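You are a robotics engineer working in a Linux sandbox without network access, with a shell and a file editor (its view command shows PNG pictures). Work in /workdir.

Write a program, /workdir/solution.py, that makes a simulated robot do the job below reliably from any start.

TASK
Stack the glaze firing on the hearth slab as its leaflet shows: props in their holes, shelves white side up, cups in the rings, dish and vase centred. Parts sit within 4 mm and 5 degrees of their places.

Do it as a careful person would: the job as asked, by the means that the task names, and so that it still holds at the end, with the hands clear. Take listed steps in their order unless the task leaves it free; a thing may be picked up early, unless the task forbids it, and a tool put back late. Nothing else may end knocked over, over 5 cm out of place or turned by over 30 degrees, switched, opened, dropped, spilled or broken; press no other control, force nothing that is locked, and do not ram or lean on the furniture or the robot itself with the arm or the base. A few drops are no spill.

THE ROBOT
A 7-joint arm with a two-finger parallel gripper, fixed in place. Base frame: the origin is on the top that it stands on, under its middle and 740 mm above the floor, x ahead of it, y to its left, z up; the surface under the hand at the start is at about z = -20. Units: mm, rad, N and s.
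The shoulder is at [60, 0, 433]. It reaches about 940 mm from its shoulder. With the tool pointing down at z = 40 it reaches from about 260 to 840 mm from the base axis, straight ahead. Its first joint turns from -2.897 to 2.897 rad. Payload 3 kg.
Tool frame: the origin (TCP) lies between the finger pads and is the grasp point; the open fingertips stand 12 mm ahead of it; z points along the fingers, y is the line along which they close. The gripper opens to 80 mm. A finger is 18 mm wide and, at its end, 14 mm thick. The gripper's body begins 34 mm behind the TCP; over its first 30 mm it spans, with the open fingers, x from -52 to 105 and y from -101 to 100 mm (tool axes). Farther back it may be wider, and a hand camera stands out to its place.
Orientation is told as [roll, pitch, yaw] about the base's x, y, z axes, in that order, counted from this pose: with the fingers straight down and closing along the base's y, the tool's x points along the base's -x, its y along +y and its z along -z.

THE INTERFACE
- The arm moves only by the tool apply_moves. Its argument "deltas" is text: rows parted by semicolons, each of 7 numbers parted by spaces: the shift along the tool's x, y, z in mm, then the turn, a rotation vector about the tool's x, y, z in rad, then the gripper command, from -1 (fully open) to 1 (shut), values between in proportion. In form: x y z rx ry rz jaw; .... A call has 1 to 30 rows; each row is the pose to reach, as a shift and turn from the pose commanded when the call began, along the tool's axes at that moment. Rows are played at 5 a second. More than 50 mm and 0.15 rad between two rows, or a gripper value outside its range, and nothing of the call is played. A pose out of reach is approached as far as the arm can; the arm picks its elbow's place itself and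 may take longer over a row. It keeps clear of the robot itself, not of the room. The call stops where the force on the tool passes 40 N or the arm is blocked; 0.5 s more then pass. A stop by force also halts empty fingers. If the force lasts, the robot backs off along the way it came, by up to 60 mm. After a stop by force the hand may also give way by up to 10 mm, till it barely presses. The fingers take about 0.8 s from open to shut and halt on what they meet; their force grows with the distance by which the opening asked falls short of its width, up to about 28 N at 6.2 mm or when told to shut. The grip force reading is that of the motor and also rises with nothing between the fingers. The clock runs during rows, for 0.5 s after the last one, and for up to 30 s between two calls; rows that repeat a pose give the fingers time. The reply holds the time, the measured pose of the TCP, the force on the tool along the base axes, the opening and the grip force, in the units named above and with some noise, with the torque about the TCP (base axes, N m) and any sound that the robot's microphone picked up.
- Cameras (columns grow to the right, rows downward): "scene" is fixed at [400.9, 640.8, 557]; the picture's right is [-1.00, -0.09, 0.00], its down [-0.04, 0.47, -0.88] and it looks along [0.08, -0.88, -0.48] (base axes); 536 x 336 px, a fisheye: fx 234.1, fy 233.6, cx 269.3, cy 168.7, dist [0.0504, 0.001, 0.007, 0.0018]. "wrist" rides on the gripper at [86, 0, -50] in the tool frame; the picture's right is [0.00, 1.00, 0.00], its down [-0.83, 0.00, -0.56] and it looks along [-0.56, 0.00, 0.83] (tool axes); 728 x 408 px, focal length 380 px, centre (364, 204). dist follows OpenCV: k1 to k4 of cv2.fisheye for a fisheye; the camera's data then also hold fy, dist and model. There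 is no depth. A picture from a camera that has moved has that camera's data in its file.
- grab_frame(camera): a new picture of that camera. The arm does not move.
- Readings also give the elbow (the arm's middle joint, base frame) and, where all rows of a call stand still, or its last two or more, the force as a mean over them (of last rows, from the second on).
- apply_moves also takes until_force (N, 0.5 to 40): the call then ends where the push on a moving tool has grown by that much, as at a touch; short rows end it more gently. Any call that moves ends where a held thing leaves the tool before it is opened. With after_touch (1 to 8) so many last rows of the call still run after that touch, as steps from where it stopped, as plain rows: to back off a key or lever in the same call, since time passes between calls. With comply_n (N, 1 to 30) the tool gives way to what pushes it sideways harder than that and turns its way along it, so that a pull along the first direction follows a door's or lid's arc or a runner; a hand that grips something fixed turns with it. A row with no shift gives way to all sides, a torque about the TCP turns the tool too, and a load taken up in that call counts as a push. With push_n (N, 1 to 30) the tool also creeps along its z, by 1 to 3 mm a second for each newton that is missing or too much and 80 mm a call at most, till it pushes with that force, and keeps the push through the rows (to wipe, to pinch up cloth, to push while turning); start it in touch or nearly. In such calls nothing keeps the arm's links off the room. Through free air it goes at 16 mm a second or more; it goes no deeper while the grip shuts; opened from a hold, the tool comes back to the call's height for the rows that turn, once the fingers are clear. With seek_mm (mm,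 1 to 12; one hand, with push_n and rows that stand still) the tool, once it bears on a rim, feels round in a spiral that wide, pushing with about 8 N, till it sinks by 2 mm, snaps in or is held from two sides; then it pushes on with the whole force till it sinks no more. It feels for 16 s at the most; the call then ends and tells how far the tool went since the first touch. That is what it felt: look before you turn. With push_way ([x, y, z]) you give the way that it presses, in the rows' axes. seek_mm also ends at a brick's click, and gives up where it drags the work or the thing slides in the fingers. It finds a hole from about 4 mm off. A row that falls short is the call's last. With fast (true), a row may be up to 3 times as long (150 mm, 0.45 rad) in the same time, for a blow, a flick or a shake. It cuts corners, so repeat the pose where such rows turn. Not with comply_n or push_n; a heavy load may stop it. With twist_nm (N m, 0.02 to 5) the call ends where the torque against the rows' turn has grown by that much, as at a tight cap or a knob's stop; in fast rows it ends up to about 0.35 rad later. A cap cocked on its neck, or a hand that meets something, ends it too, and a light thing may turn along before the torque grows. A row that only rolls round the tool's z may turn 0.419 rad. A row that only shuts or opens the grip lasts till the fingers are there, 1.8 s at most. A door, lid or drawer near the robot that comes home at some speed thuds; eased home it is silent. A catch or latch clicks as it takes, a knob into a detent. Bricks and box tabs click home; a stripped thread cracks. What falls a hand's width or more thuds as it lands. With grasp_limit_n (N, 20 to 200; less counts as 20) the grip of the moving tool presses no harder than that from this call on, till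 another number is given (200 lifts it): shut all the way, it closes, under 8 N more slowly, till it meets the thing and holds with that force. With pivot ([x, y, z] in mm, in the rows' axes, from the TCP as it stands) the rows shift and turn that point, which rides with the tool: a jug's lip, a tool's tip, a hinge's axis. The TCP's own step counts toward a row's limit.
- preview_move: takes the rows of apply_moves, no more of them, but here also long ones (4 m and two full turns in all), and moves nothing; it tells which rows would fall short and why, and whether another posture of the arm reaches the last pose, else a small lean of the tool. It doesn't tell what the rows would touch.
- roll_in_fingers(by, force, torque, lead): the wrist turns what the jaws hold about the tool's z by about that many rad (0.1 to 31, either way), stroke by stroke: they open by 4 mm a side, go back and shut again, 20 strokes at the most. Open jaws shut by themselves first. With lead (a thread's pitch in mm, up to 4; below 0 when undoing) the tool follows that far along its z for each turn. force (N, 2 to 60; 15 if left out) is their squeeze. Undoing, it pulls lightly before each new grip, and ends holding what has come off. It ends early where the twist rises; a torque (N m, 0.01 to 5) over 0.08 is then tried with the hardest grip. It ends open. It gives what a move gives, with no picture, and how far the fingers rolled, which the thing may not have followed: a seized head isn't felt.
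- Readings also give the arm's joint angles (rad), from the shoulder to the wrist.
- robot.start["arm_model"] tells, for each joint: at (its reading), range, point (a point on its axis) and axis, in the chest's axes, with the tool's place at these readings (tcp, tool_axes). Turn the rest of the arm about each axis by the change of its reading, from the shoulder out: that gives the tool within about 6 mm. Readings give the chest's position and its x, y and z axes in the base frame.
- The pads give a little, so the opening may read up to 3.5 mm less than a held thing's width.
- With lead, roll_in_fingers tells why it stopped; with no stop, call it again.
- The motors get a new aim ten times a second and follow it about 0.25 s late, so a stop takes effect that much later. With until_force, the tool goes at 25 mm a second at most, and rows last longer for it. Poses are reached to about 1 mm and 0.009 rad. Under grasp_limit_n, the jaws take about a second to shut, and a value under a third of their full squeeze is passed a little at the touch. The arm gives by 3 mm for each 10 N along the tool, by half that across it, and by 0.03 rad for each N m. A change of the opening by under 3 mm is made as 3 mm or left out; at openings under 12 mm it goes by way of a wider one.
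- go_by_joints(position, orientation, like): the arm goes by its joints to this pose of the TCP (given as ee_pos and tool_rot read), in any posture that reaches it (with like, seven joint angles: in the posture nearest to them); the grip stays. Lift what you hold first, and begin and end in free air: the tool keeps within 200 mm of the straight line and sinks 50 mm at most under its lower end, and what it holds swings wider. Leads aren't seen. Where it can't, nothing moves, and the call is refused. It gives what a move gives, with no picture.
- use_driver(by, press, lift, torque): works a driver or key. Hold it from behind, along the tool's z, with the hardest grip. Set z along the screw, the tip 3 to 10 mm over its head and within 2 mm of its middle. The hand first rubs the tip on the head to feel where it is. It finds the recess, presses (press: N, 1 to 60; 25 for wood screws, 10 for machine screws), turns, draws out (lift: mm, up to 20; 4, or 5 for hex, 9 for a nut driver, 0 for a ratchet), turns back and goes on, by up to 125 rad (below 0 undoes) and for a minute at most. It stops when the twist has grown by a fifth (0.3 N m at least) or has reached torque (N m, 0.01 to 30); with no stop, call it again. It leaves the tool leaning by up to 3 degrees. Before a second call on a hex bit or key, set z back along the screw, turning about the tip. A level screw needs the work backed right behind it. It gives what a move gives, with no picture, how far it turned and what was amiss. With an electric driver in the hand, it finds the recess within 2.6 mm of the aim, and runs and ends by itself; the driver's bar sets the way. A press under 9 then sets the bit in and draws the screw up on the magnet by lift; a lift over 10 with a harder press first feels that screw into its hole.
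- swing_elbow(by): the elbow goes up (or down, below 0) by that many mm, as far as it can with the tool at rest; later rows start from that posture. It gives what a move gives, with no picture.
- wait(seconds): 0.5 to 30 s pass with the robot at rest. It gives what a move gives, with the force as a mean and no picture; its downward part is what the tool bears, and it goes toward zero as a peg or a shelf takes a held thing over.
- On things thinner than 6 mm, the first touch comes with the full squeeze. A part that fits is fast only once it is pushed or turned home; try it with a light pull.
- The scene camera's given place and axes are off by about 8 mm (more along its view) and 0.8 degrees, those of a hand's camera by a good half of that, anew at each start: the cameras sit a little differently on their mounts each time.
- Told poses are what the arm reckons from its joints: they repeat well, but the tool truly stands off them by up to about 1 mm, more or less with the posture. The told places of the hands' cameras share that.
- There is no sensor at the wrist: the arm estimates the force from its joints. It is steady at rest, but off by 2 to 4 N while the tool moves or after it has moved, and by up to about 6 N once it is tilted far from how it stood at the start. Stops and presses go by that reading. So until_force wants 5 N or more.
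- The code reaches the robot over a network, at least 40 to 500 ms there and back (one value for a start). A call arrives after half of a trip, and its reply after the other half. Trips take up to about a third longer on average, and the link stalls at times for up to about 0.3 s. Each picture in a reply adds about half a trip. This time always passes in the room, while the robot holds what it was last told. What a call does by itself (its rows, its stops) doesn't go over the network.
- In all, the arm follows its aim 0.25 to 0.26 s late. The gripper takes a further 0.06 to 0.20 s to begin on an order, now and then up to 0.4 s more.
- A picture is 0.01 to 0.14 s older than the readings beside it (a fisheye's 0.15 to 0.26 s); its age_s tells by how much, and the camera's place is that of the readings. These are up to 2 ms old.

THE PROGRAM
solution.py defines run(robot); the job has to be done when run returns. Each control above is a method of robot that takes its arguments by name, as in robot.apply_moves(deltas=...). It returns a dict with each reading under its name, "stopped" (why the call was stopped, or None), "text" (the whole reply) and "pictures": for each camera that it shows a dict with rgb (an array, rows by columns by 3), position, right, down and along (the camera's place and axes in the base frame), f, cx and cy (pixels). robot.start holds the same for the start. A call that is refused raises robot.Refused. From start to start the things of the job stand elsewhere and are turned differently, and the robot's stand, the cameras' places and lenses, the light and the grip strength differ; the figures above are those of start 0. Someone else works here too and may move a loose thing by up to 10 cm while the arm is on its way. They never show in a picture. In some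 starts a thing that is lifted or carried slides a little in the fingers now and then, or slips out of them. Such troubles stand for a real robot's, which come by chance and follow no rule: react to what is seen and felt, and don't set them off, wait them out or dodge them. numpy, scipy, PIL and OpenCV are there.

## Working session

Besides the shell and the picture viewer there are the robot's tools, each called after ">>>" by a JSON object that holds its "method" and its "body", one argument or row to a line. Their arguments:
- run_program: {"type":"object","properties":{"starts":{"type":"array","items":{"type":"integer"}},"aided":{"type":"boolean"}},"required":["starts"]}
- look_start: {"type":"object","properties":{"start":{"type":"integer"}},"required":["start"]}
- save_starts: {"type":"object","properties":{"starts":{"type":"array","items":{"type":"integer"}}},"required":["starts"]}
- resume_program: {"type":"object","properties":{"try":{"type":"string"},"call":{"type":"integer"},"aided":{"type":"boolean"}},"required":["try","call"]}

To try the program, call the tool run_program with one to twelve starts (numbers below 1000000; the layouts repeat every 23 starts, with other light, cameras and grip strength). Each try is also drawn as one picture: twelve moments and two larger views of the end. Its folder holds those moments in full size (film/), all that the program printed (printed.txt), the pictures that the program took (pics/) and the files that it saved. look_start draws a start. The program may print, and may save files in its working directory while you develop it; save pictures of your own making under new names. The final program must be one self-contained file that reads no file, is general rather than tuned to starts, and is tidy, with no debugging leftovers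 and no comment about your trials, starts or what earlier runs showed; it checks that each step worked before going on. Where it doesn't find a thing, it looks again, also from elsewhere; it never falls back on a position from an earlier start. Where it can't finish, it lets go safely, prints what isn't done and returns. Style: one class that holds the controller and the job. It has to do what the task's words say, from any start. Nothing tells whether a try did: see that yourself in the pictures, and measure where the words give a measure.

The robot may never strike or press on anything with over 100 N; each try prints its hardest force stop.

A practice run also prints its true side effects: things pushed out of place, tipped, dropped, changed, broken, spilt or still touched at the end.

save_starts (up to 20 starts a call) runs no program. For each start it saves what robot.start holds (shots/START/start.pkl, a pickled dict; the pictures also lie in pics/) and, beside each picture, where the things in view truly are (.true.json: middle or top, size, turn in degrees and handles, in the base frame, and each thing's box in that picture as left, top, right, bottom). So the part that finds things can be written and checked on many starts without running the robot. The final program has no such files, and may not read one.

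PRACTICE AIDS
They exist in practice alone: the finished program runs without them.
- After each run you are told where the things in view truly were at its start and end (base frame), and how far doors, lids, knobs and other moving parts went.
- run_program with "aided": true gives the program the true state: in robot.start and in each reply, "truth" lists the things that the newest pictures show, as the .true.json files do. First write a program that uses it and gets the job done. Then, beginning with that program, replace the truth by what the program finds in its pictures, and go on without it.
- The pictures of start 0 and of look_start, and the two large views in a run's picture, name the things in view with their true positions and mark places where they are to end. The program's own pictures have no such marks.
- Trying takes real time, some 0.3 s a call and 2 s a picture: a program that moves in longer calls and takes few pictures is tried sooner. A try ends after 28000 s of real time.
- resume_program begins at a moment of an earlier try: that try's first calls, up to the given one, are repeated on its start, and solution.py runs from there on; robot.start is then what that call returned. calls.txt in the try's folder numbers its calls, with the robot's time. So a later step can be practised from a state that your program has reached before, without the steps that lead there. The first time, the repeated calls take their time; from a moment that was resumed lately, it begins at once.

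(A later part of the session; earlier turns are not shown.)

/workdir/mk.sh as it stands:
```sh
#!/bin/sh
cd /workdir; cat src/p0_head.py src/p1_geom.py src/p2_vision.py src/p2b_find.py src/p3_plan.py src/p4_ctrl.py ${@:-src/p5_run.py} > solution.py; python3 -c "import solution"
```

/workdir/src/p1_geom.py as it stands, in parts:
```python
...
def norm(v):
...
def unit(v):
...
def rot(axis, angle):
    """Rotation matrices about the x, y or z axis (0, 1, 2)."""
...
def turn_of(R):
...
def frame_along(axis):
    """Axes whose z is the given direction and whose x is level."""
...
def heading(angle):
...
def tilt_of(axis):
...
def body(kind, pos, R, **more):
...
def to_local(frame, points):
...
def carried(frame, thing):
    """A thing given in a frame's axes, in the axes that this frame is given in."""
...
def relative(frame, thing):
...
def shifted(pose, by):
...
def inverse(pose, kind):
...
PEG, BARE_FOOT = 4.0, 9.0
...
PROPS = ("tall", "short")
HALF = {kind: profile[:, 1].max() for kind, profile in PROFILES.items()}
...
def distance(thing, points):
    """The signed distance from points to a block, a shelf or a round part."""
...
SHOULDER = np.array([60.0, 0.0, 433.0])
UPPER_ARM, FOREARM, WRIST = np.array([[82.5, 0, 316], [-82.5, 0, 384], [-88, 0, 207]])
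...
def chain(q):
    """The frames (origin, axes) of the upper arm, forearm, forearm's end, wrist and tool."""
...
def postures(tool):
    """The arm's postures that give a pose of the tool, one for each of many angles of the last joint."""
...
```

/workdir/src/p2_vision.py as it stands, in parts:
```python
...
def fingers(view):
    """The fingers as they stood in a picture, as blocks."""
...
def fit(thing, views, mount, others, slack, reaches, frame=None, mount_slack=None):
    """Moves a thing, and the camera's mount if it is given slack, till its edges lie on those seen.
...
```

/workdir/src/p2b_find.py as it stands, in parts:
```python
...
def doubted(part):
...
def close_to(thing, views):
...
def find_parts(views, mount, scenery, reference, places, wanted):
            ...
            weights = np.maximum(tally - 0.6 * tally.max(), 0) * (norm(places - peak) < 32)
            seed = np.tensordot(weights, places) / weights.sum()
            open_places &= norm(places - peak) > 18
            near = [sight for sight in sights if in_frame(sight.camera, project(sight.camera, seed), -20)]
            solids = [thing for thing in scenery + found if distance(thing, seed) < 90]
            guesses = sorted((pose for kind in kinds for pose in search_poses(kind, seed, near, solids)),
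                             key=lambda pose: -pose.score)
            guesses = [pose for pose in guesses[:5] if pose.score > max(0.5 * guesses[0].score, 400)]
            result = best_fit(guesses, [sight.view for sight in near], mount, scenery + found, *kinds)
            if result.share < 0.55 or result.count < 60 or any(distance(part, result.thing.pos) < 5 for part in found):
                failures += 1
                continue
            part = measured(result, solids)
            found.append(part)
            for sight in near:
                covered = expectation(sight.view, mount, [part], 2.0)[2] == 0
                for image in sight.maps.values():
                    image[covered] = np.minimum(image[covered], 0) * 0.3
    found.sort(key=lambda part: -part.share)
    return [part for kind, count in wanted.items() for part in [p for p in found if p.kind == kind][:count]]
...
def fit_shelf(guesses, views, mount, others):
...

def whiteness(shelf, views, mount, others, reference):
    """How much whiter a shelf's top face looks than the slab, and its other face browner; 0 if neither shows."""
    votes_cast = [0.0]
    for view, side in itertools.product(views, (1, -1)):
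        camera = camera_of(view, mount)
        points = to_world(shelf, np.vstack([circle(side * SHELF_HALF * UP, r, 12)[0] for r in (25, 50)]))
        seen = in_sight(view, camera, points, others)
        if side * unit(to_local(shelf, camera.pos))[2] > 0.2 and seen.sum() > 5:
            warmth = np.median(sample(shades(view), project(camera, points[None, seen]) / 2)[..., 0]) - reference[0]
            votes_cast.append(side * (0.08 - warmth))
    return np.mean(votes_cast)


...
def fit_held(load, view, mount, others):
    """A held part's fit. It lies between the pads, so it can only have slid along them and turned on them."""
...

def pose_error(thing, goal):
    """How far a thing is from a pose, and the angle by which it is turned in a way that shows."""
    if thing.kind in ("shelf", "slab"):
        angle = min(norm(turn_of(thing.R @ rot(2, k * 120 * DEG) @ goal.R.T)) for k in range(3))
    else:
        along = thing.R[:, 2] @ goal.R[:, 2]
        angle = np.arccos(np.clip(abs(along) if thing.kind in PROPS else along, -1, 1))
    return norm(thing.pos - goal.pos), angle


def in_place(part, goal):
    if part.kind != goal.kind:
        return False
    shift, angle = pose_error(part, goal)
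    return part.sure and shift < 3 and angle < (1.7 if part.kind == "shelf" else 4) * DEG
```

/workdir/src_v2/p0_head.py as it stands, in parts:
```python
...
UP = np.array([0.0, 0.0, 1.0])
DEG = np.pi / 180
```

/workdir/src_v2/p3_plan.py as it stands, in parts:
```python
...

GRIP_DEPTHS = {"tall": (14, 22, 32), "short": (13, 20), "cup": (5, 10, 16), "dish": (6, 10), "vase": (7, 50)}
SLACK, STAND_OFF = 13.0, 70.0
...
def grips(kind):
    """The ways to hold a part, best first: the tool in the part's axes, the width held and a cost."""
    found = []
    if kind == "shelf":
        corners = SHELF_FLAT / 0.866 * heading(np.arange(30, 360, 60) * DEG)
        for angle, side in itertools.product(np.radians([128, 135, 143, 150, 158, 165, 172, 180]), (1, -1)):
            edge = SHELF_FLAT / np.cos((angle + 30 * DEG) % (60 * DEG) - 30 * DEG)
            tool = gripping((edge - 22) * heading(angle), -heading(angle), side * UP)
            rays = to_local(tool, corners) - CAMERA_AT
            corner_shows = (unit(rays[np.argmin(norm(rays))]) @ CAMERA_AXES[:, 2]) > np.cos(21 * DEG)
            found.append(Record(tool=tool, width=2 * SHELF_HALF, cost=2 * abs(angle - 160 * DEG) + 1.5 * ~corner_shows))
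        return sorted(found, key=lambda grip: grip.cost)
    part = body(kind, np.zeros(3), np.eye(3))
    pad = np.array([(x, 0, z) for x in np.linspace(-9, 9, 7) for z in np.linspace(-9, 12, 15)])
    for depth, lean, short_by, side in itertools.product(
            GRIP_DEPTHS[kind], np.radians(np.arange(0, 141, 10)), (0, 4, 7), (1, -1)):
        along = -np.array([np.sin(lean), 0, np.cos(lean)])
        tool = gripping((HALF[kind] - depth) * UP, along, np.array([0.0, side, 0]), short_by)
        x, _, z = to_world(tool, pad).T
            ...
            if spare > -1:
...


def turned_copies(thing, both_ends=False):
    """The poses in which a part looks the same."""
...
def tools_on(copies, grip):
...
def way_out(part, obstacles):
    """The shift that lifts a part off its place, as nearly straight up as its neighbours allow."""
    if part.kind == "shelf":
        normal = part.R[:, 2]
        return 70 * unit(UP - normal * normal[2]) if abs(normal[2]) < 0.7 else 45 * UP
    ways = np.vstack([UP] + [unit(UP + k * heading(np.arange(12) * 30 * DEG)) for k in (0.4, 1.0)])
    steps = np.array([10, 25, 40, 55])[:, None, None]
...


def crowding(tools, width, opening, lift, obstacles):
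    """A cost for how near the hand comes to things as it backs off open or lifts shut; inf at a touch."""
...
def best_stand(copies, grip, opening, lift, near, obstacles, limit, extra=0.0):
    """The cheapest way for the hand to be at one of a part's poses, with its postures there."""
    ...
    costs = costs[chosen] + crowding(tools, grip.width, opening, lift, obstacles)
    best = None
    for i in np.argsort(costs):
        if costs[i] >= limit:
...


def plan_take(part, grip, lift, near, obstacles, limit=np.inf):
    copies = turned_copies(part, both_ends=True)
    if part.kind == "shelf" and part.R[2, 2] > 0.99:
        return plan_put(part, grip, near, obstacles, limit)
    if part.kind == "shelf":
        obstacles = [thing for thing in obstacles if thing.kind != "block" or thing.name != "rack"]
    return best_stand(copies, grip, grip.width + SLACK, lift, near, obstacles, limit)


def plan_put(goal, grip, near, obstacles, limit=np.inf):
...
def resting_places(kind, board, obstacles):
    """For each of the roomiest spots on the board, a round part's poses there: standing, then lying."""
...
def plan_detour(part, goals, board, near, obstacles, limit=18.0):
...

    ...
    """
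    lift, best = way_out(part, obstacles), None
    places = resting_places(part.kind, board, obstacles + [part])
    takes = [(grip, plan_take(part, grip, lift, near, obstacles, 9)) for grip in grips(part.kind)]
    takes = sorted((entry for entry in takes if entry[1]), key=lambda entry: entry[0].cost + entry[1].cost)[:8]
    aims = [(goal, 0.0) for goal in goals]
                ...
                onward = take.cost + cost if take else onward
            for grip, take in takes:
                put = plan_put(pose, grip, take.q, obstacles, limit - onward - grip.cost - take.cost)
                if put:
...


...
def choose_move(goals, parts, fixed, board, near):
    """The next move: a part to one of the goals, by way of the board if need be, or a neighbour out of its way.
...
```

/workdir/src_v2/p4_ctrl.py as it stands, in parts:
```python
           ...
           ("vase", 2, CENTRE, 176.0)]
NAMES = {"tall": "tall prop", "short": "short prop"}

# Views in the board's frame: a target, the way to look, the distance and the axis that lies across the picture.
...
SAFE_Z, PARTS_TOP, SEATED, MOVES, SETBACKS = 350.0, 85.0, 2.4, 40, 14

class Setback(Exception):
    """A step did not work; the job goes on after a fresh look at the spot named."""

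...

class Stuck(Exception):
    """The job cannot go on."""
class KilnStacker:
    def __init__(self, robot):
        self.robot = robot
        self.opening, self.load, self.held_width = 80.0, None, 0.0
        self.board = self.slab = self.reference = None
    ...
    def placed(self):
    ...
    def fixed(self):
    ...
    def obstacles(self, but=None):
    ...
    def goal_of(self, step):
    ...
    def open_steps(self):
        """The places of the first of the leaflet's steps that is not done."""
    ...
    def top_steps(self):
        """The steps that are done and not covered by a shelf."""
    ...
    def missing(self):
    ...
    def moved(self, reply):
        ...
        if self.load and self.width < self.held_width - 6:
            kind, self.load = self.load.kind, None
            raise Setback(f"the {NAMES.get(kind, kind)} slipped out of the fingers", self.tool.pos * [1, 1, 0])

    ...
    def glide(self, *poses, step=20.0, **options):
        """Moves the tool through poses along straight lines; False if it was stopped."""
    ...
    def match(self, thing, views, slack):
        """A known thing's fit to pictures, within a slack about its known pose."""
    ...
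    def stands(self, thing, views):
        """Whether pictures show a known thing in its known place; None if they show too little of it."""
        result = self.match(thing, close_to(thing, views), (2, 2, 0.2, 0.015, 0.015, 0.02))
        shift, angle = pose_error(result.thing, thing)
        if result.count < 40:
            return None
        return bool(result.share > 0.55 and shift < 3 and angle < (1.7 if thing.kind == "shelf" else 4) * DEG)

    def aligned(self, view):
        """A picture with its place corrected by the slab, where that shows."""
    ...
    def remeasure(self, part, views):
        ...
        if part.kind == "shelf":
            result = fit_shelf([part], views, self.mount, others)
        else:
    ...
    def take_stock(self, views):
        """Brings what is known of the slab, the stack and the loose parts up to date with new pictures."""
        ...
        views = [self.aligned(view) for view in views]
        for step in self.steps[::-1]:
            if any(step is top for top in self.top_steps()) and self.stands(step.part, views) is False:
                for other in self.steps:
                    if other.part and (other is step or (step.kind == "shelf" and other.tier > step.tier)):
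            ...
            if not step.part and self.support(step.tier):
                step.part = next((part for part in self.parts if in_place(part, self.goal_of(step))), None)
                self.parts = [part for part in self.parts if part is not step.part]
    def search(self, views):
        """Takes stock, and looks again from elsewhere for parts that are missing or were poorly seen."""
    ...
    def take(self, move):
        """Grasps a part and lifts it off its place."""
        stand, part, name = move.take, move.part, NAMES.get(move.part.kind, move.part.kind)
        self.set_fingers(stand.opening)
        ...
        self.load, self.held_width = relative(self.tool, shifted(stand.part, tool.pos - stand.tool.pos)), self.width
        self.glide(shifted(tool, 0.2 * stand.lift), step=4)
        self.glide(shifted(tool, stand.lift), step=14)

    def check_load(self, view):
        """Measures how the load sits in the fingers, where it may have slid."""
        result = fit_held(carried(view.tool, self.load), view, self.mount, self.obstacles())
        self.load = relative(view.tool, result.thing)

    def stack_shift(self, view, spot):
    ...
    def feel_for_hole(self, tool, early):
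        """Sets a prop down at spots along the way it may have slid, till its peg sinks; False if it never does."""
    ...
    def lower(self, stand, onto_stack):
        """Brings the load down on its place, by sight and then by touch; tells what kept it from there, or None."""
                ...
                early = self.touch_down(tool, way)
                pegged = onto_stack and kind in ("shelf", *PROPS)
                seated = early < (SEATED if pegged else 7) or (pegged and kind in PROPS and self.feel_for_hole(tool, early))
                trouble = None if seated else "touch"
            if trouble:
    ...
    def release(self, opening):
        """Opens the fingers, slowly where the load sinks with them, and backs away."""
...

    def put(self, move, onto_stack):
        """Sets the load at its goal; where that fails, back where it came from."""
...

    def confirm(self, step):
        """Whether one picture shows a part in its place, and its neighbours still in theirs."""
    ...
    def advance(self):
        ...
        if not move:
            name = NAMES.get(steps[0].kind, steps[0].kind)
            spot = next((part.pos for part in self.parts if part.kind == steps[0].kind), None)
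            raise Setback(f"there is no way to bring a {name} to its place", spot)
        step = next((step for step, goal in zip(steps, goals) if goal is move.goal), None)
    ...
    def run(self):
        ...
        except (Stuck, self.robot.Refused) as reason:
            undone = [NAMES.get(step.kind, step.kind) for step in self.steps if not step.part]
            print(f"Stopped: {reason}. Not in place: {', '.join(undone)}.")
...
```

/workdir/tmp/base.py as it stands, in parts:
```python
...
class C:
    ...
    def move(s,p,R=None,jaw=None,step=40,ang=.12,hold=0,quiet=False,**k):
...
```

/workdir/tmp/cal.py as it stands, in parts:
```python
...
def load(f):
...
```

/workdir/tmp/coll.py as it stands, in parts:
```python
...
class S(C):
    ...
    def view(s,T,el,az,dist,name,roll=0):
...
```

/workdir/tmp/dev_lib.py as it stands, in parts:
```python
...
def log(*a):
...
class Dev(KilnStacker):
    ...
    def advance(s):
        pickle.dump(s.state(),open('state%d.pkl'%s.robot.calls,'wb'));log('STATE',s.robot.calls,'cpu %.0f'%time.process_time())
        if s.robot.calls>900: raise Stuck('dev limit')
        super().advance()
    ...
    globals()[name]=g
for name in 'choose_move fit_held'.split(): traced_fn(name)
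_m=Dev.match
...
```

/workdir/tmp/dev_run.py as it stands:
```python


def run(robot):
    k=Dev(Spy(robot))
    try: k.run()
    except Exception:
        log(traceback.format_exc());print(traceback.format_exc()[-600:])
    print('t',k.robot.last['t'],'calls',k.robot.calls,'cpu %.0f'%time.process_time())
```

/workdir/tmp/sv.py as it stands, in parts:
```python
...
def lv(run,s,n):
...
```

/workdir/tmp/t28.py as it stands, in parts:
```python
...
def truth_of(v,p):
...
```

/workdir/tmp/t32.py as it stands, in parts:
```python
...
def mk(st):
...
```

```bash
cd /workdir; export OMP_NUM_THREADS=1; ./mk.sh tmp/dev_lib.py tmp/dev_run.py; rm -f log.txt; cat > tmp/t39.py <<'E'
import sys;sys.path.insert(0,'/workdir/tmp')
from t32 import *
from t28 import truth_of
for run,s in [('017',s) for s in (25,27,28,29,31,34,35,37,38)]+[('016',1)]:
    L=open(f'runs/{run}_start{s}/log.txt').read().split('\n');out=[]
    for i,l in enumerate(L):
        if '> inspect_stack' in l:
            m=next(re.search(r'< look_round \[(.*)\]',x) for x in L[i:] if '< look_round' in x)
            V=[lv(run,s,int(a[1:])) for a in m.group(1).split()];k=mk(V[-1].st);V=[KilnStacker.aligned(k,v) for v in V]
            for st in k.top_steps():
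                if st.kind=='shelf':
                    r=k.match(st.part,V,(2,2,2,.02,.02,.02));t=truth_of(V[0],st.part)
                    out.append('v%d d%s r%s s%.2f n%d T%s'%(V[0].n,(r.thing.pos-st.part.pos).round(1),(turn_of(r.thing.R@st.part.R.T)/DEG).round(1),r.share,r.count,t and (np.array(t['centre'])-st.part.pos).round()))
    print(s,*out[:5],sep='\n   ')
E
python3 tmp/t39.py; rm -f log.txt
```

```text
25
   v67 d[0.3 0.1 0.2] r[0.1 0.  0.6] s0.95 n672 T[ 0. -0.  0.]
   v89 d[0.4 0.2 0.1] r[-0.   0.2  0.6] s0.93 n479 T[ 0. -0.  0.]
   v96 d[-0.1  0.2  0.2] r[-0.   0.1 -0.3] s0.96 n672 T[-1. -0.  0.]
   v103 d[-0.1  0.2  0.2] r[-0.1  0.1 -0.3] s0.95 n658 T[-1. -0.  0.]
27
   v69 d[ 0.1  0.8 -0.2] r[-0.1  0.3 -0.3] s0.90 n672 T[0. 1. 0.]
   v91 d[ 0.   0.9 -0.3] r[-0.   0.2 -0.3] s0.85 n482 T[0. 1. 0.]
   v98 d[ 0.2  1.7 -0.1] r[-0.1  0.2 -0.2] s0.92 n672 T[0. 1. 0.]
   v105 d[ 0.3  1.5 -0.3] r[-0.2  0.4 -0.2] s0.83 n660 T[0. 2. 0.]
28
   v63 d[ 1.2 -1.6  1.9] r[-1.3  1.8  1.7] s0.84 n672 T[ 2. -3.  2.]
   v71 d[ 1.3 -1.5  1.9] r[-1.3  1.9  1.8] s0.83 n608 T[ 2. -3.  2.]
   v79 d[ 1.2 -1.3  1.7] r[-1.3  1.8  1.9] s0.82 n546 T[ 2. -2.  2.]
   v87 d[ 1.  -1.1  1.4] r[-1.4  1.8  1.6] s0.83 n545 T[ 2. -2.  2.]
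   v95 d[ 1.1 -1.1  1.5] r[-1.4  1.7  1.5] s0.84 n545 T[ 2. -2.  2.]
29
   v68 d[-0.3  0.1  0. ] r[-0.1  0.2  1.1] s0.96 n672 T[-0. -0.  0.]
   v90 d[-0.4  0.2 -0.3] r[-0.1  0.   1. ] s0.98 n486 T[-0.  1.  0.]
31
   v62 d[ 1.2 -0.4  0.3] r[-0.1 -0.2 -0.1] s0.95 n672 T[ 1. -1.  0.]
   v84 d[ 1.2 -0.4  0.2] r[ 0.  -0.2 -0. ] s0.95 n485 T[ 1. -1.  0.]
   v91 d[ 1.5 -0.6  0.2] r[-0.1 -0.1 -0.2] s0.97 n672 T[ 1. -1.  0.]
   v98 d[ 1.5 -0.5  0.2] r[-0.1 -0.1 -0.1] s0.96 n659 T[ 1. -1.  0.]
34
   v72 d[ 0.6  0.5 -0. ] r[-0.1  0.1 -0. ] s0.95 n672 T[1. 1. 0.]
   v95 d[ 0.6  0.4 -0.3] r[-0.   0.1 -0. ] s0.95 n483 T[1. 1. 0.]
   v102 d[ 0.3  0.4 -0.1] r[-0.   0.1 -0.1] s0.98 n672 T[1. 1. 0.]
   v109 d[ 0.3  0.4 -0.3] r[-0.  -0.1 -0.2] s0.95 n649 T[1. 1. 0.]
35
   v65 d[ 0.8 -0.9 -0. ] r[ 0.1  0.  -0.3] s0.96 n672 T[ 0. -0.  0.]
   v73 d[ 0.8 -0.9  0.1] r[ 0.1 -0.  -0.3] s0.94 n610 T[ 0. -0.  0.]
   v90 d[ 1.  -0.8  0.1] r[ 0.1 -0.  -0.3] s0.97 n483 T[ 0. -0.  0.]
   v97 d[ 0.  -0.6  0.1] r[-0.1  0.1  0. ] s0.94 n672 T[-1. -0.  0.]
   v104 d[-0.  -0.6  0. ] r[0.1 0.  0. ] s0.92 n660 T[-1. -0.  0.]
37
   v62 d[ 0.4 -0.1  0.3] r[-0.1  0.2  0.4] s0.94 n672 T[ 0. -1.  0.]
   v75 d[ 0.4 -0.1  0.2] r[0.1 0.1 0.5] s0.98 n544 T[ 0. -1.  0.]
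   v88 d[ 0.5 -0.2  0.3] r[0.1 0.2 0.4] s0.97 n480 T[ 0. -1.  0.]
   v95 d[0.7 1.2 0.2] r[0.1 0.3 0.4] s0.95 n672 T[0. 1. 0.]
   v102 d[0.7 1.1 0.3] r[0.2 0.2 0.4] s0.97 n651 T[0. 1. 0.]
38
   v63 d[ 1.5 -0.5  0. ] r[-0.2  0.1  0.3] s0.92 n672 T[ 1. -0.  0.]
   v71 d[ 1.4 -0.6  0.1] r[-0.1 -0.   0.3] s0.91 n610 T[ 1. -0.  0.]
   v89 d[ 1.4 -0.5 -0.1] r[-0.2 -0.1  0.3] s0.97 n483 T[ 1. -0.  0.]
   v96 d[ 0.9  0.5 -0. ] r[-0.2  0.   0.3] s0.91 n672 T[ 1. -0.  0.]
   v103 d[ 0.8  0.3 -0.1] r[-0.2 -0.   0.4] s0.89 n656 T[ 1. -0.  0.]
1
   v111 d[ 0.6 -0.6 -0.1] r[-0.1  0.1  0.1] s0.95 n672 T[ 1. -2.  0.]
   v136 d[-0.3 -0.  -0. ] r[-0.3  0.2  0.1] s0.95 n478 T[ 0. -0.  0.]
   v143 d[-0.   0.  -0.2] r[-0.1  0.1 -0. ] s0.96 n672 T[ 0. -1.  0.]
   v150 d[ 0.2 -0.2  0.1] r[-0.1  0.4  0. ] s0.89 n657 T[ 0. -1.  0.]
```

```bash
cd /workdir; export OMP_NUM_THREADS=1; cat > tmp/t40.py <<'E'
import sys;sys.path.insert(0,'/workdir/tmp')
from t32 import *
k=mk(Record(**pickle.load(open('runs/017_start42/state193.pkl','rb'))))
cup=[p for p in k.parts if p.kind=='cup'][0];print(cup.pos,cup.R[:,2],to_local(k.board,cup.pos),cup.R[:,2]@k.board.R)
obs=k.obstacles(cup);print([(getattr(o,'name',o.kind),distance(o,cup.pos).round()) for o in obs if distance(o,cup.pos)<150])
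for g in grips('cup'):
    T=tools_on(turned_copies(cup),g);fl=norm(T.pos-WRIST[2]*T.R[...,2]-SHOULDER);ok=(T.R[:,2,2]<.1)
    cr=crowding(T,g.width,g.width+SLACK,55*UP,obs)
    ok&=np.isfinite(cr)
    if ok.any():
        i=np.flatnonzero(ok)[fl[ok].argmin()];t=body('tool',T.pos[i],T.R[i]);q=postures(t)
        if fl[i]<830:print('lean %.0f'%(tilt_of(-g.tool.R[:,2])/DEG),g.tool.pos.round(),'fl %.0f'%fl[i],'cr %.1f'%cr[i],'tilt %.0f'%(tilt_of(-t.R[:,2])/DEG),'x',t.R[:,0].round(1),len(q),q[:,3].max().round(2) if len(q) else '')
E
python3 tmp/t40.py; rm -f log.txt; grep -n "pic v" runs/017_start42/log.txt | sed -n '48,54p'
```

```text
[830.54 330.64   1.19] [0.72 0.69 0.04] [-202.16 -210.12    1.05] [-0.02 -1.    0.04]
[('table', np.float64(21.0)), ('board', np.float64(51.0)), ('vase', np.float64(150.0))]
lean 100 [ 0.  0. 10.] fl 830 cr 1.6 tilt 15 x [0.7 0.7 0.2] 0 
lean 100 [ 0.  0. 10.] fl 830 cr 1.6 tilt 15 x [-0.7 -0.7 -0.2] 0 
lean 100 [0. 0. 4.] fl 825 cr 1.9 tilt 15 x [0.7 0.7 0.2] 0 
lean 100 [0. 0. 4.] fl 825 cr 1.9 tilt 15 x [-0.7 -0.7 -0.2] 0 
lean 110 [ 0.  0. 10.] fl 802 cr 2.3 tilt 24 x [0.6 0.7 0.4] 0 
lean 110 [ 0.  0. 10.] fl 802 cr 2.3 tilt 24 x [-0.6 -0.7 -0.4] 0 
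lean 110 [0. 0. 4.] fl 797 cr 2.6 tilt 24 x [0.6 0.7 0.4] 0 
lean 110 [0. 0. 4.] fl 797 cr 2.6 tilt 24 x [-0.6 -0.7 -0.4] 0 
lean 120 [ 0.  0. 10.] fl 780 cr 2.7 tilt 33 x [0.6 0.6 0.5] 0 
lean 120 [0. 0. 4.] fl 786 cr 0.0 tilt 33 x [0.6 0.6 0.5] 0 
lean 100 [ 4.  0. 10.] fl 828 cr 0.0 tilt 15 x [0.7 0.7 0.2] 0 
lean 100 [ 4.  0. 10.] fl 828 cr 0.0 tilt 15 x [-0.7 -0.7 -0.2] 0 
lean 100 [4. 0. 4.] fl 823 cr 0.0 tilt 15 x [0.7 0.7 0.2] 0 
lean 100 [4. 0. 4.] fl 823 cr 0.0 tilt 15 x [-0.7 -0.7 -0.2] 0 
lean 130 [ 0.  0. 10.] fl 764 cr 2.6 tilt 43 x [0.5 0.6 0.7] 0 
lean 130 [0. 0. 4.] fl 759 cr 3.0 tilt 43 x [0.5 0.6 0.7] 0 
lean 110 [4. 0. 9.] fl 800 cr 0.0 tilt 24 x [0.6 0.7 0.4] 0 
lean 110 [4. 0. 9.] fl 800 cr 0.0 tilt 24 x [-0.6 -0.7 -0.4] 0 
lean 110 [4. 0. 3.] fl 795 cr 0.0 tilt 24 x [0.6 0.7 0.4] 0 
lean 110 [4. 0. 3.] fl 795 cr 0.0 tilt 24 x [-0.6 -0.7 -0.4] 0 
lean 110 [ 0.  0. 16.] fl 807 cr 2.1 tilt 24 x [0.6 0.7 0.4] 0 
lean 110 [ 0.  0. 16.] fl 807 cr 2.1 tilt 24 x [-0.6 -0.7 -0.4] 0 
lean 120 [3. 0. 8.] fl 777 cr 0.0 tilt 33 x [0.6 0.6 0.5] 0 
lean 120 [3. 0. 3.] fl 772 cr 0.1 tilt 33 x [0.6 0.6 0.5] 0 
lean 120 [ 0.  0. 16.] fl 784 cr 2.4 tilt 33 x [0.6 0.6 0.5] 0 
lean 110 [ 4.  0. 14.] fl 804 cr 0.0 tilt 24 x [0.6 0.7 0.4] 0 
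lean 110 [ 4.  0. 14.] fl 804 cr 0.0 tilt 24 x [-0.6 -0.7 -0.4] 0 
lean 130 [3. 0. 8.] fl 760 cr 0.1 tilt 43 x [0.5 0.6 0.7] 0 
lean 130 [3. 0. 2.] fl 755 cr 0.2 tilt 43 x [0.5 0.6 0.7] 0 
lean 120 [ 3.  0. 14.] fl 781 cr 0.0 tilt 33 x [0.6 0.6 0.5] 0 
lean 130 [ 3.  0. 13.] fl 764 cr 0.1 tilt 43 x [0.5 0.6 0.7] 0 
lean 100 [7. 0. 9.] fl 818 cr 1.4 tilt 22 x [0.7 0.7 0.2] 0 
lean 100 [7. 0. 9.] fl 818 cr 1.4 tilt 22 x [-0.7 -0.7 -0.2] 0 
lean 100 [7. 0. 3.] fl 813 cr 1.7 tilt 22 x [0.7 0.7 0.2] 0 
lean 100 [7. 0. 3.] fl 813 cr 1.7 tilt 22 x [-0.7 -0.7 -0.2] 0 
lean 110 [7. 0. 8.] fl 790 cr 2.6 tilt 28 x [0.6 0.7 0.4] 0 
lean 110 [7. 0. 8.] fl 790 cr 2.6 tilt 28 x [-0.6 -0.7 -0.4] 0 
lean 110 [7. 0. 2.] fl 784 cr 2.9 tilt 28 x [0.6 0.7 0.4] 0 
lean 110 [7. 0. 2.] fl 784 cr 2.9 tilt 28 x [-0.6 -0.7 -0.4] 0 
lean 120 [ 6.  0. 12.] fl 779 cr 0.0 tilt 33 x [0.6 0.6 0.5] 0 
lean 120 [6. 0. 7.] fl 774 cr 0.0 tilt 33 x [0.6 0.6 0.5] 0 
lean 120 [6. 0. 1.] fl 769 cr 0.0 tilt 33 x [0.6 0.6 0.5] 0 
lean 110 [ 7.  0. 13.] fl 794 cr 2.3 tilt 28 x [0.6 0.7 0.4] 0 
lean 110 [ 7.  0. 13.] fl 794 cr 2.3 tilt 28 x [-0.6 -0.7 -0.4] 0 
lean 130 [ 5.  0. 11.] fl 762 cr 0.0 tilt 43 x [0.5 0.6 0.7] 0 
lean 130 [5. 0. 6.] fl 757 cr 0.0 tilt 43 x [0.5 0.6 0.7] 0 
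lean 130 [5. 0. 0.] fl 752 cr 0.0 tilt 43 x [0.5 0.6 0.7] 0 
lean 100 [ 7.  0. 14.] fl 823 cr 1.3 tilt 22 x [0.7 0.7 0.2] 0 
lean 100 [ 7.  0. 14.] fl 823 cr 1.3 tilt 22 x [-0.7 -0.7 -0.2] 0 
415:      pic v47
418:      pic v48
421:      pic v49
446:      pic v50
449:      pic v51
452:      pic v52
477:      pic v53
```

```bash
cd /workdir; export OMP_NUM_THREADS=1; python3 - <<'E'
def sub(p,*pairs):
    s=open(p).read()
    for a,b in pairs:
        assert s.count(a)==1,(p,a,s.count(a))
        s=s.replace(a,b)
    open(p,'w').write(s)
sub('src/p2b_find.py',
('''def whiteness(''','''def refind_shelf(shelf, views, mount, others):
    """A shelf's fit about where it was last known, or else some way off within its plane."""
    result = fit_shelf([shelf], views, mount, others)
    for shift in np.vstack([np.zeros(3), *(far * heading(np.arange(6) * 60 * DEG) for far in (15, 35))]):
        if result.share < 0.7:
            guess = shifted(shelf, shelf.R @ shift)
            wide = fit(guess, views, mount, others, (15, 15, 2, 0.02, 0.02, 0.15), (25, 16, 10, 6, 4, 2.5, 1.5), guess)
            result = max(result, wide, key=lambda entry: entry.share)
    return result


def whiteness('''),
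('''def pose_error(''','''def fit_held_shelf(shelf, view, mount, others, down):
    """A held shelf's fit to its edge, whose width tells its distance. It slides the way that it hung, and turns."""
    down = unit(down * [1, 0, 1] + 0.2 * UP)
    pinch = carried(view.tool, body("frame", np.zeros(3), rot(1, np.arctan2(down[0], down[2]))))
    fits = [fit(carried(pinch, carried(body("change", slide * UP, rot(1, angle)), relative(pinch, shelf))), [view],
                mount, others, (2, 0.5, 8, 0.01, 0.1, 0.01), (4, 2.5, 1.5, 0.8, 0.4, 0.4), pinch)
            for slide in (0, 6, 12, 18) for angle in (0, 0.15, -0.15)]
    best = max(fits, key=lambda result: result.share - 0.012 * norm(result.thing.pos - shelf.pos))
    trusted = best.count > 40 and best.share > (0.9 if norm(best.thing.pos - shelf.pos) < 6 else 0.75)
    return best.thing if trusted else shelf


def pose_error('''),
('''    if part.kind != goal.kind:
        return False
    shift, angle = pose_error(part, goal)
    return part.sure and shift < 3 and angle < (1.7 if part.kind == "shelf" else 4) * DEG
''','''    """Whether a part lies at a pose, well within the job's limits; a shelf that rides on a peg does not."""
    if part.kind != goal.kind:
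        return False
    shift, angle = pose_error(part, goal)
    off = relative(goal, part)
    rides = part.kind == "shelf" and (abs(off.pos[2]) > 1.1 or tilt_of(off.R[:, 2]) > 1.1 * DEG)
    return shift < 3 and angle < 4 * DEG and not rides
'''),
('''            result = best
    return result

''','''            result = best
    return result.thing

'''))
sub('src/p3_plan.py',
('"cup": (5, 10, 16)','"cup": (5, 10, 16, 25, 33)'),
('+ 1.5 * ~corner_shows','+ 2.2 * ~corner_shows'),
('''        along = -np.array([np.sin(lean), 0, np.cos(lean)])
''','''        if kind == "cup" and depth > HALF[kind] and lean < 95 * DEG:
            continue
        along = -np.array([np.sin(lean), 0, np.cos(lean)])
'''),
('''    copies = turned_copies(part, both_ends=True)
    if part.kind == "shelf" and part.R[2, 2] > 0.99:
        return plan_put(part, grip, near, obstacles, limit)
    if part.kind == "shelf":
        obstacles = [thing for thing in obstacles if thing.kind != "block" or thing.name != "rack"]
    return best_stand(copies, grip, grip.width + SLACK, lift, near, obstacles, limit)
''','''    if part.kind == "shelf":
        return plan_put(part, grip, near, obstacles, limit)
    return best_stand(turned_copies(part, both_ends=True), grip, grip.width + SLACK, lift, near, obstacles, limit)
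'''),
('''    best = None
    for tip in''','''    if goal.R[2, 2] < 0.99:
        obstacles = [thing for thing in obstacles if thing.kind != "block" or thing.name != "rack"]
        return best_stand(turned_copies(goal), grip, grip.width + SLACK, way_out(goal, []), near, obstacles, limit)
    best = None
    for tip in'''))
sub('src/p4_ctrl.py',
('''        result = self.match(thing, close_to(thing, views), (2, 2, 0.2, 0.015, 0.015, 0.02))
        shift, angle = pose_error(result.thing, thing)
        if result.count < 40:
            return None
        return bool(result.share > 0.55 and shift < 3 and angle < (1.7 if thing.kind == "shelf" else 4) * DEG)
''','''        views = close_to(thing, views)
        rise = 2 if thing.kind == "shelf" and len(views) > 1 else 0.2
        result = self.match(thing, views, (2, 2, rise, 0.015, 0.015, 0.02))
        return None if result.count < 40 else bool(result.share > 0.55 and in_place(result.thing, thing))
'''),
("result = fit_shelf([part], views, self.mount, others)","result = refind_shelf(part, views, self.mount, others)"),
('''        for step in self.steps[::-1]:
            if any(step is top for top in self.top_steps()) and self.stands(step.part, views) is False:
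''','''        for step in self.top_steps():
            if step.part and self.stands(step.part, views) is False:
'''),
("if in_place(part, self.goal_of(step))), None)","if part.sure and in_place(part, self.goal_of(step))),\n                                 None)"),
('''        self.glide(shifted(tool, 0.2 * stand.lift), step=4)
''','''        self.hung = -self.tool.R[2]
        self.glide(shifted(tool, 0.2 * stand.lift), step=4)
'''),
('''        result = fit_held(carried(view.tool, self.load), view, self.mount, self.obstacles())
        self.load = relative(view.tool, result.thing)
''','''        seen = carried(view.tool, self.load), view, self.mount, self.obstacles()
        self.load = relative(view.tool, fit_held_shelf(*seen, self.hung) if self.load.kind == "shelf" else fit_held(*seen))
'''),
("self.opening, self.load, self.held_width = 80.0, None, 0.0","self.opening, self.load, self.held_width, self.hung = 80.0, None, 0.0, UP"),
('''                pegged = onto_stack and kind in ("shelf", *PROPS)
                seated = early < (SEATED if pegged else 7) or (pegged and kind in PROPS and self.feel_for_hole(tool, early))
''','''                seated = (early < SEATED or self.feel_for_hole(tool, early)) if onto_stack and kind in PROPS else early < 7
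'''),
)
s=open('src/p4_ctrl.py').read()
old=s[s.index("    def put(self, move, onto_stack):"):s.index("    def confirm(self")]
new='''    def stand_for(self, place):
        """How to set the load down at a place, as it now sits in the fingers."""
        grip = Record(tool=inverse(self.load, "tool"), width=self.held_width)
        return plan_put(place, grip, self.q, self.obstacles())

    def put(self, move, onto_stack):
        """Sets the load at its goal; where that fails, somewhere from where it can be taken anew."""
        stand, goal = move.put, move.goal
        for _ in range(4):
            trouble = self.lower(stand, onto_stack)
            if not trouble:
                return self.release(stand.opening)
            stand = trouble != "stack" and self.stand_for(goal)
            if not stand:
                break
        if goal.kind == "shelf":
            askew = [body("shelf", goal.pos + PEG * UP, rot(2, angle * DEG) @ goal.R) for angle in (7, -7, 14, -14)]
            places = askew * (trouble != "stack") + [move.part]
        else:
            places = [move.part, *itertools.chain(*resting_places(goal.kind, self.board, self.obstacles()))]
        for place in places:
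            stand = self.stand_for(place)
            if stand and not self.lower(stand, False):
                self.release(stand.opening)
                self.parts.append(doubted(place))
                raise Setback(f"the {name_of(goal)} would not go to its place", goal.pos)
        raise Stuck(f"there is no way to set the {name_of(goal)} down")

'''
s=s.replace(old,new)
s=s.replace('NAMES = {"tall": "tall prop", "short": "short prop"}\n','')
s=s.replace('''class Setback(Exception):''','''def name_of(thing):
    return thing.kind + " prop" * (thing.kind in PROPS)


class Setback(Exception):''')
s=s.replace('''            kind, self.load = self.load.kind, None
            raise Setback(f"the {NAMES.get(kind, kind)} slipped''','''            name, self.load = name_of(self.load), None
            raise Setback(f"the {name} slipped''')
s=s.replace("NAMES.get(move.part.kind, move.part.kind)","name_of(move.part)").replace("NAMES.get(step.kind, step.kind)","name_of(step)")
s=s.replace('''            name = NAMES.get(steps[0].kind, steps[0].kind)
''','').replace('bring a {name} to','bring a {name_of(steps[0])} to')
open('src/p4_ctrl.py','w').write(s)
E
grep -n NAMES src/*; sed -i "s/'choose_move fit_held'/'choose_move fit_held fit_held_shelf'/; s/calls>900/calls>800/" tmp/dev_lib.py; ./mk.sh tmp/dev_lib.py tmp/dev_run.py; cat > tmp/t41.py <<'E'
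import sys;sys.path.insert(0,'/workdir/tmp')
from t32 import *
def desc(b,pl): return pl and '%s %s lean%.0f d%s c%.1f(t%.1f p%.1f) tooltilt %.0f/%.0f -> %s %s'%(pl.part.kind,to_local(b,pl.part.pos).round(),tilt_of(-pl.grip.tool.R[:,2])/DEG,pl.grip.tool.pos.round(),pl.cost,pl.take.cost,pl.put.cost,tilt_of(-pl.take.tool.R[:,2])/DEG,tilt_of(-pl.put.tool.R[:,2])/DEG,to_local(b,pl.goal.pos).round(),pl.goal.R[:,2])
if __name__=='__main__':
  for out in (0,6,12):
    k=mk(Record(**pickle.load(open('runs/017_start42/state193.pkl','rb'))))
    cup=[p for p in k.parts if p.kind=='cup'][0];cup.pos+=out*unit(cup.pos*[1,1,0])
    for i in range(4):
        t=time.time();G=[k.goal_of(s) for s in k.open_steps()];m=choose_move(G,k.parts,k.fixed(),k.board,k.q);print(out,desc(k.board,m),'%.0fs'%(time.time()-t))
        if not m or m.goal is G[0]: break
        k.parts=[p for p in k.parts if p is not m.part]+[m.goal]
  for s,ns in ((33,(67,68,69)),(45,(62,63,64)),(28,(63,64,65))):
    V=[lv('017',s,n) for n in ns];k=mk(V[-1].st);t=time.time();k.take_stock(V);print(s,len(k.placed()),k.missing(),[(p.pos,p.sure) for p in k.parts if p.kind=='shelf'],'%.0fs'%(time.time()-t))
    G=[k.goal_of(s) for s in k.open_steps()];m=choose_move(G,k.parts,k.fixed(),k.board,k.q);print(desc(k.board,m))
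E
python3 tmp/t41.py; rm -f log.txt
```

```text
0 cup [-202. -210.    1.] lean130 d[  3.   0. -15.] c9.8(t1.5 p0.7) tooltilt 43/40 -> [-195.  100.   14.] [-0.87  0.5   0.  ] 44s
0 cup [-195.  100.   14.] lean60 d[ 0.  0. 10.] c8.8(t0.7 p1.0) tooltilt 30/30 -> [165. 100.  14.] [ 0.5  -0.87  0.  ] 35s
0 cup [165. 100.  14.] lean70 d[4. 0. 6.] c7.8(t0.6 p0.5) tooltilt 22/22 -> [-195.  100.   14.] [-0.87  0.5   0.  ] 32s
0 cup [-195.  100.   14.] lean60 d[ 0.  0. 10.] c8.8(t0.7 p1.0) tooltilt 30/30 -> [165. 100.  14.] [ 0.5  -0.87  0.  ] 33s
6 cup [-205. -216.    1.] lean130 d[  5.   0. -17.] c10.6(t1.8 p0.7) tooltilt 43/41 -> [-195.  100.   14.] [-0.87  0.5   0.  ] 41s
6 cup [-195.  100.   14.] lean60 d[ 0.  0. 10.] c8.8(t0.7 p1.0) tooltilt 30/30 -> [165. 100.  14.] [ 0.5  -0.87  0.  ] 32s
6 cup [165. 100.  14.] lean70 d[4. 0. 6.] c7.8(t0.6 p0.5) tooltilt 22/22 -> [-195.  100.   14.] [-0.87  0.5   0.  ] 23s
6 cup [-195.  100.   14.] lean60 d[ 0.  0. 10.] c8.8(t0.7 p1.0) tooltilt 30/30 -> [165. 100.  14.] [ 0.5  -0.87  0.  ] 25s
12 cup [-207. -221.    1.] lean130 d[  5.   0. -17.] c11.9(t3.1 p0.7) tooltilt 43/41 -> [-195.  100.   14.] [-0.87  0.5   0.  ] 33s
12 cup [-195.  100.   14.] lean60 d[ 0.  0. 10.] c8.8(t0.7 p1.0) tooltilt 30/30 -> [165. 100.  14.] [ 0.5  -0.87  0.  ] 27s
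12 cup [165. 100.  14.] lean70 d[4. 0. 6.] c7.8(t0.6 p0.5) tooltilt 22/22 -> [-195.  100.   14.] [-0.87  0.5   0.  ] 26s
12 cup [-195.  100.   14.] lean60 d[ 0.  0. 10.] c8.8(t0.7 p1.0) tooltilt 30/30 -> [165. 100.  14.] [ 0.5  -0.87  0.  ] 28s
33 6 {} [(array([373.12, 421.97,  71.4 ]), np.True_), (array([595.6 , 249.46,  96.02]), np.True_)] 0s
shelf [ 6. 13. 96.] lean90 d[-61.  35.   0.] c7.3(t2.2 p2.6) tooltilt 82/81 -> [-0.  0. 92.] [0. 0. 1.]
45 6 {} [(array([337.64, 457.57,  71.66]), np.True_), (array([557.68, 295.  ,  95.95]), np.True_)] 0s
shelf [14.  8. 96.] lean90 d[-61.  35.   0.] c7.6(t2.5 p2.6) tooltilt 81/81 -> [-0.  0. 92.] [0. 0. 1.]
28 6 {} [(array([230.18, 564.29,  71.73]), np.True_), (array([467.2 , 395.81,  93.91]), np.True_)] 0s
shelf [-2.  0. 94.] lean90 d[-61.  35.   0.] c7.6(t2.4 p2.7) tooltilt 82/81 -> [ 0.  0. 92.] [0. 0. 1.]
```

```bash
cd /workdir; export OMP_NUM_THREADS=1; cat > tmp/t42.py <<'E'
from t41 import *
k=mk(Record(**pickle.load(open('runs/017_start42/state193.pkl','rb'))))
cup=[p for p in k.parts if p.kind=='cup'][0];G=[k.goal_of(s) for s in k.open_steps()];obs=k.obstacles(cup);print(G[0].pos,len(grips('cup')))
part=carried(k.board,body('cup',[-195,100,14.4],frame_along([-.87,.5,0])))
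places=resting_places('cup',k.board,obs+[part]);print([to_local(k.board,p[0].pos).round() for p in places])
for g in grips('cup')[:150]:
    a=plan_put(G[0],g,k.q,obs,12);b=plan_take(part,g,55*UP,k.q,obs,12);c=[plan_put(p[0],g,k.q,obs,12) for p in places[:3]]
    if (a and g.cost<.3) or b: print('lean %.0f'%(tilt_of(-g.tool.R[:,2])/DEG),g.tool.pos.round(),'%.1f'%g.cost,'goal',a and round(a.cost,1),'take',b and round(b.cost,1),'stand',[x and round(x.cost,1) for x in c])
E
python3 tmp/t42.py | sed 's/np.float64//g' | head -60; rm -f log.txt
```

```text
[571.56 357.73  37.5 ] 314
[array([165., 100.,  12.]), array([-195.,  -20.,   12.]), array([-270.,   10.,   12.]), array([-360.,   -5.,   12.]), array([-225.,  -95.,   12.])]
lean 0 [ 0.  0. 10.] 0.0 goal 0.5 take None stand [(2.4), (0.2), (0.2)]
lean 0 [ 0.  0. 10.] 0.0 goal 0.5 take None stand [(2.4), (0.2), (0.2)]
lean 0 [0. 0. 4.] 0.0 goal 1.0 take None stand [None, (0.2), (0.2)]
lean 0 [0. 0. 4.] 0.0 goal 1.0 take None stand [None, (0.2), (0.2)]
lean 0 [0. 0. 8.] 0.0 goal 0.6 take None stand [(3.0), (0.2), (0.2)]
lean 0 [0. 0. 8.] 0.0 goal 0.6 take None stand [(3.0), (0.2), (0.2)]
lean 0 [ 0.  0. 12.] 0.1 goal 0.5 take None stand [(2.1), (0.2), (0.2)]
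lean 0 [ 0.  0. 12.] 0.1 goal 0.5 take None stand [(2.1), (0.2), (0.2)]
lean 10 [ 0.  0. 10.] 0.1 goal 0.6 take None stand [(0.8), (0.3), (0.3)]
lean 10 [0. 0. 4.] 0.1 goal 0.9 take None stand [(2.3), (0.3), (0.3)]
lean 10 [1. 0. 8.] 0.2 goal 0.6 take None stand [(1.2), (0.3), (0.3)]
lean 20 [ 0.  0. 10.] 0.3 goal 3.0 take None stand [(1.0), (0.4), (0.4)]
lean 0 [ 0.  0. 14.] 0.3 goal 0.3 take None stand [(2.1), (0.2), (0.2)]
lean 0 [ 0.  0. 14.] 0.3 goal 0.3 take None stand [(2.1), (0.2), (0.2)]
lean 50 [ 0.  0. 10.] 0.7 goal None take 2.3 stand [None, None, None]
lean 50 [0. 0. 4.] 0.7 goal None take 0.6 stand [None, None, None]
lean 40 [3. 0. 8.] 0.8 goal None take 1.2 stand [None, None, None]
lean 60 [ 0.  0. 10.] 0.8 goal None take 3.3 stand [None, (0.9), (1.5)]
lean 60 [ 0.  0. 10.] 0.8 goal None take 0.4 stand [None, None, None]
lean 60 [0. 0. 4.] 0.8 goal None take 2.9 stand [None, (2.7), (3.3)]
lean 60 [0. 0. 4.] 0.8 goal None take 0.4 stand [None, None, None]
lean 40 [ 3.  0. 14.] 0.9 goal None take 1.5 stand [None, None, None]
lean 70 [ 0.  0. 10.] 1.0 goal None take 0.9 stand [None, None, None]
lean 70 [ 0.  0. 10.] 1.0 goal None take 0.3 stand [None, None, None]
lean 70 [0. 0. 4.] 1.0 goal None take 0.9 stand [None, None, None]
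lean 70 [0. 0. 4.] 1.0 goal None take 0.3 stand [None, None, None]
lean 50 [3. 0. 7.] 1.0 goal None take 0.6 stand [None, None, None]
lean 50 [ 3.  0. 13.] 1.1 goal None take 0.9 stand [None, None, None]
lean 80 [ 0.  0. 10.] 1.1 goal None take 0.8 stand [None, None, None]
lean 80 [ 0.  0. 10.] 1.1 goal None take 0.3 stand [None, None, None]
lean 80 [0. 0. 4.] 1.1 goal None take 0.8 stand [None, None, None]
lean 80 [0. 0. 4.] 1.1 goal None take 0.3 stand [None, None, None]
lean 60 [ 3.  0. 12.] 1.2 goal None take 1.8 stand [None, (0.9), (1.5)]
lean 60 [ 3.  0. 12.] 1.2 goal None take 0.4 stand [None, None, None]
lean 60 [3. 0. 6.] 1.2 goal None take 1.6 stand [None, (1.1), (1.7)]
lean 60 [3. 0. 6.] 1.2 goal None take 0.4 stand [None, None, None]
lean 60 [ 0.  0. 16.] 1.2 goal None take 3.3 stand [None, (0.9), (1.5)]
lean 60 [ 0.  0. 16.] 1.2 goal None take 0.4 stand [None, None, None]
lean 90 [ 0.  0. 10.] 1.3 goal None take 0.7 stand [None, None, None]
lean 90 [ 0.  0. 10.] 1.3 goal None take 0.3 stand [None, None, None]
lean 90 [0. 0. 4.] 1.3 goal None take 0.7 stand [None, None, None]
lean 90 [0. 0. 4.] 1.3 goal None take 0.3 stand [None, None, None]
lean 40 [ 4.  0. 10.] 1.3 goal None take 0.7 stand [None, None, None]
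lean 70 [ 4.  0. 12.] 1.3 goal None take 0.9 stand [None, None, None]
lean 70 [ 4.  0. 12.] 1.3 goal None take 0.3 stand [None, None, None]
lean 70 [4. 0. 6.] 1.3 goal None take 0.9 stand [None, None, None]
lean 70 [4. 0. 6.] 1.3 goal None take 0.3 stand [None, None, None]
lean 70 [ 0.  0. 16.] 1.3 goal None take 0.9 stand [None, (3.8), (6.6)]
lean 70 [ 0.  0. 16.] 1.3 goal None take 0.3 stand [None, None, None]
lean 100 [ 0.  0. 10.] 1.4 goal None take 0.7 stand [None, None, None]
lean 100 [ 0.  0. 10.] 1.4 goal None take 0.3 stand [None, None, None]
lean 100 [0. 0. 4.] 1.4 goal None take 0.7 stand [None, None, None]
lean 100 [0. 0. 4.] 1.4 goal None take 0.3 stand [None, None, None]
lean 100 [ 0.  0. -4.] 1.4 goal None take 0.7 stand [None, None, None]
lean 100 [ 0.  0. -4.] 1.4 goal None take 0.3 stand [None, None, None]
lean 100 [  0.   0. -12.] 1.4 goal None take 0.7 stand [None, None, None]
lean 100 [  0.   0. -12.] 1.4 goal None take 0.3 stand [None, None, None]
lean 80 [ 4.  0. 11.] 1.5 goal None take 0.8 stand [None, None, None]
```

```bash
cd /workdir; export OMP_NUM_THREADS=1; cat > tmp/ed.py <<'E'
def sub(p,*pairs):
    s=open('/workdir/'+p).read()
    for a,b in pairs:
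        assert s.count(a)==1,(p,a,s.count(a))
        s=s.replace(a,b)
    open('/workdir/'+p,'w').write(s)
def between(p,a,b,new):
    s=open('/workdir/'+p).read();i=s.index(a);j=s.index(b,i)
    open('/workdir/'+p,'w').write(s[:i]+new+s[j:])
E
python3 - <<'E'
import sys;sys.path.insert(0,'tmp')
from ed import *
sub('src/p3_plan.py',
("places = resting_places(part.kind, board, obstacles + [part])","places = resting_places(part.kind, board, obstacles if goals else obstacles + [part])"),
("key=lambda entry: entry[0].cost + entry[1].cost)[:8]","key=lambda entry: entry[0].cost + entry[1].cost)"),
("            for grip, take in takes:\n","            for grip, take in takes if pose is poses[0] else takes[:10]:\n"))
E
./mk.sh tmp/dev_lib.py tmp/dev_run.py; python3 tmp/t41.py | head -12; rm -f log.txt; (python3 tmp/t23.py 0 1 2 3 4 5 6 7 8 9 10 11 > tmp/a.txt 2>&1 & python3 tmp/t23.py 12 13 14 15 16 17 18 19 20 21 22 > tmp/b.txt 2>&1 &) 
```

```text
0 cup [-202. -210.    1.] lean130 d[  3.   0. -15.] c9.8(t1.5 p0.7) tooltilt 43/40 -> [-195.  100.   14.] [-0.87  0.5   0.  ] 33s
0 cup [-195.  100.   14.] lean60 d[ 0.  0. 16.] c4.8(t0.7 p2.1) tooltilt 30/60 -> [-195.  100.   12.] [0. 0. 1.] 21s
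0 cup [-195.  100.   12.] lean0 d[ 0.  0. 10.] c0.6(t0.2 p0.4) tooltilt 0/0 -> [  0. -46.  37.] [0. 0. 1.] 2s
6 cup [-205. -216.    1.] lean130 d[  5.   0. -17.] c10.6(t1.8 p0.7) tooltilt 43/41 -> [-195.  100.   14.] [-0.87  0.5   0.  ] 49s
6 cup [-195.  100.   14.] lean60 d[ 0.  0. 16.] c4.8(t0.7 p2.1) tooltilt 30/60 -> [-195.  100.   12.] [0. 0. 1.] 32s
6 cup [-195.  100.   12.] lean0 d[ 0.  0. 10.] c0.6(t0.2 p0.4) tooltilt 0/0 -> [  0. -46.  37.] [0. 0. 1.] 4s
12 cup [-207. -221.    1.] lean130 d[  5.   0. -17.] c11.9(t3.1 p0.7) tooltilt 43/41 -> [-195.  100.   14.] [-0.87  0.5   0.  ] 47s
12 cup [-195.  100.   14.] lean60 d[ 0.  0. 16.] c4.8(t0.7 p2.1) tooltilt 30/60 -> [-195.  100.   12.] [0. 0. 1.] 33s
12 cup [-195.  100.   12.] lean0 d[ 0.  0. 10.] c0.6(t0.2 p0.4) tooltilt 0/0 -> [  0. -46.  37.] [0. 0. 1.] 4s
33 6 {} [(array([373.12, 421.97,  71.4 ]), np.True_), (array([595.6 , 249.46,  96.02]), np.True_)] 1s
shelf [ 6. 13. 96.] lean90 d[-61.  35.   0.] c7.3(t2.2 p2.6) tooltilt 82/81 -> [-0.  0. 92.] [0. 0. 1.]
45 6 {} [(array([337.64, 457.57,  71.66]), np.True_), (array([557.68, 295.  ,  95.95]), np.True_)] 1s
```

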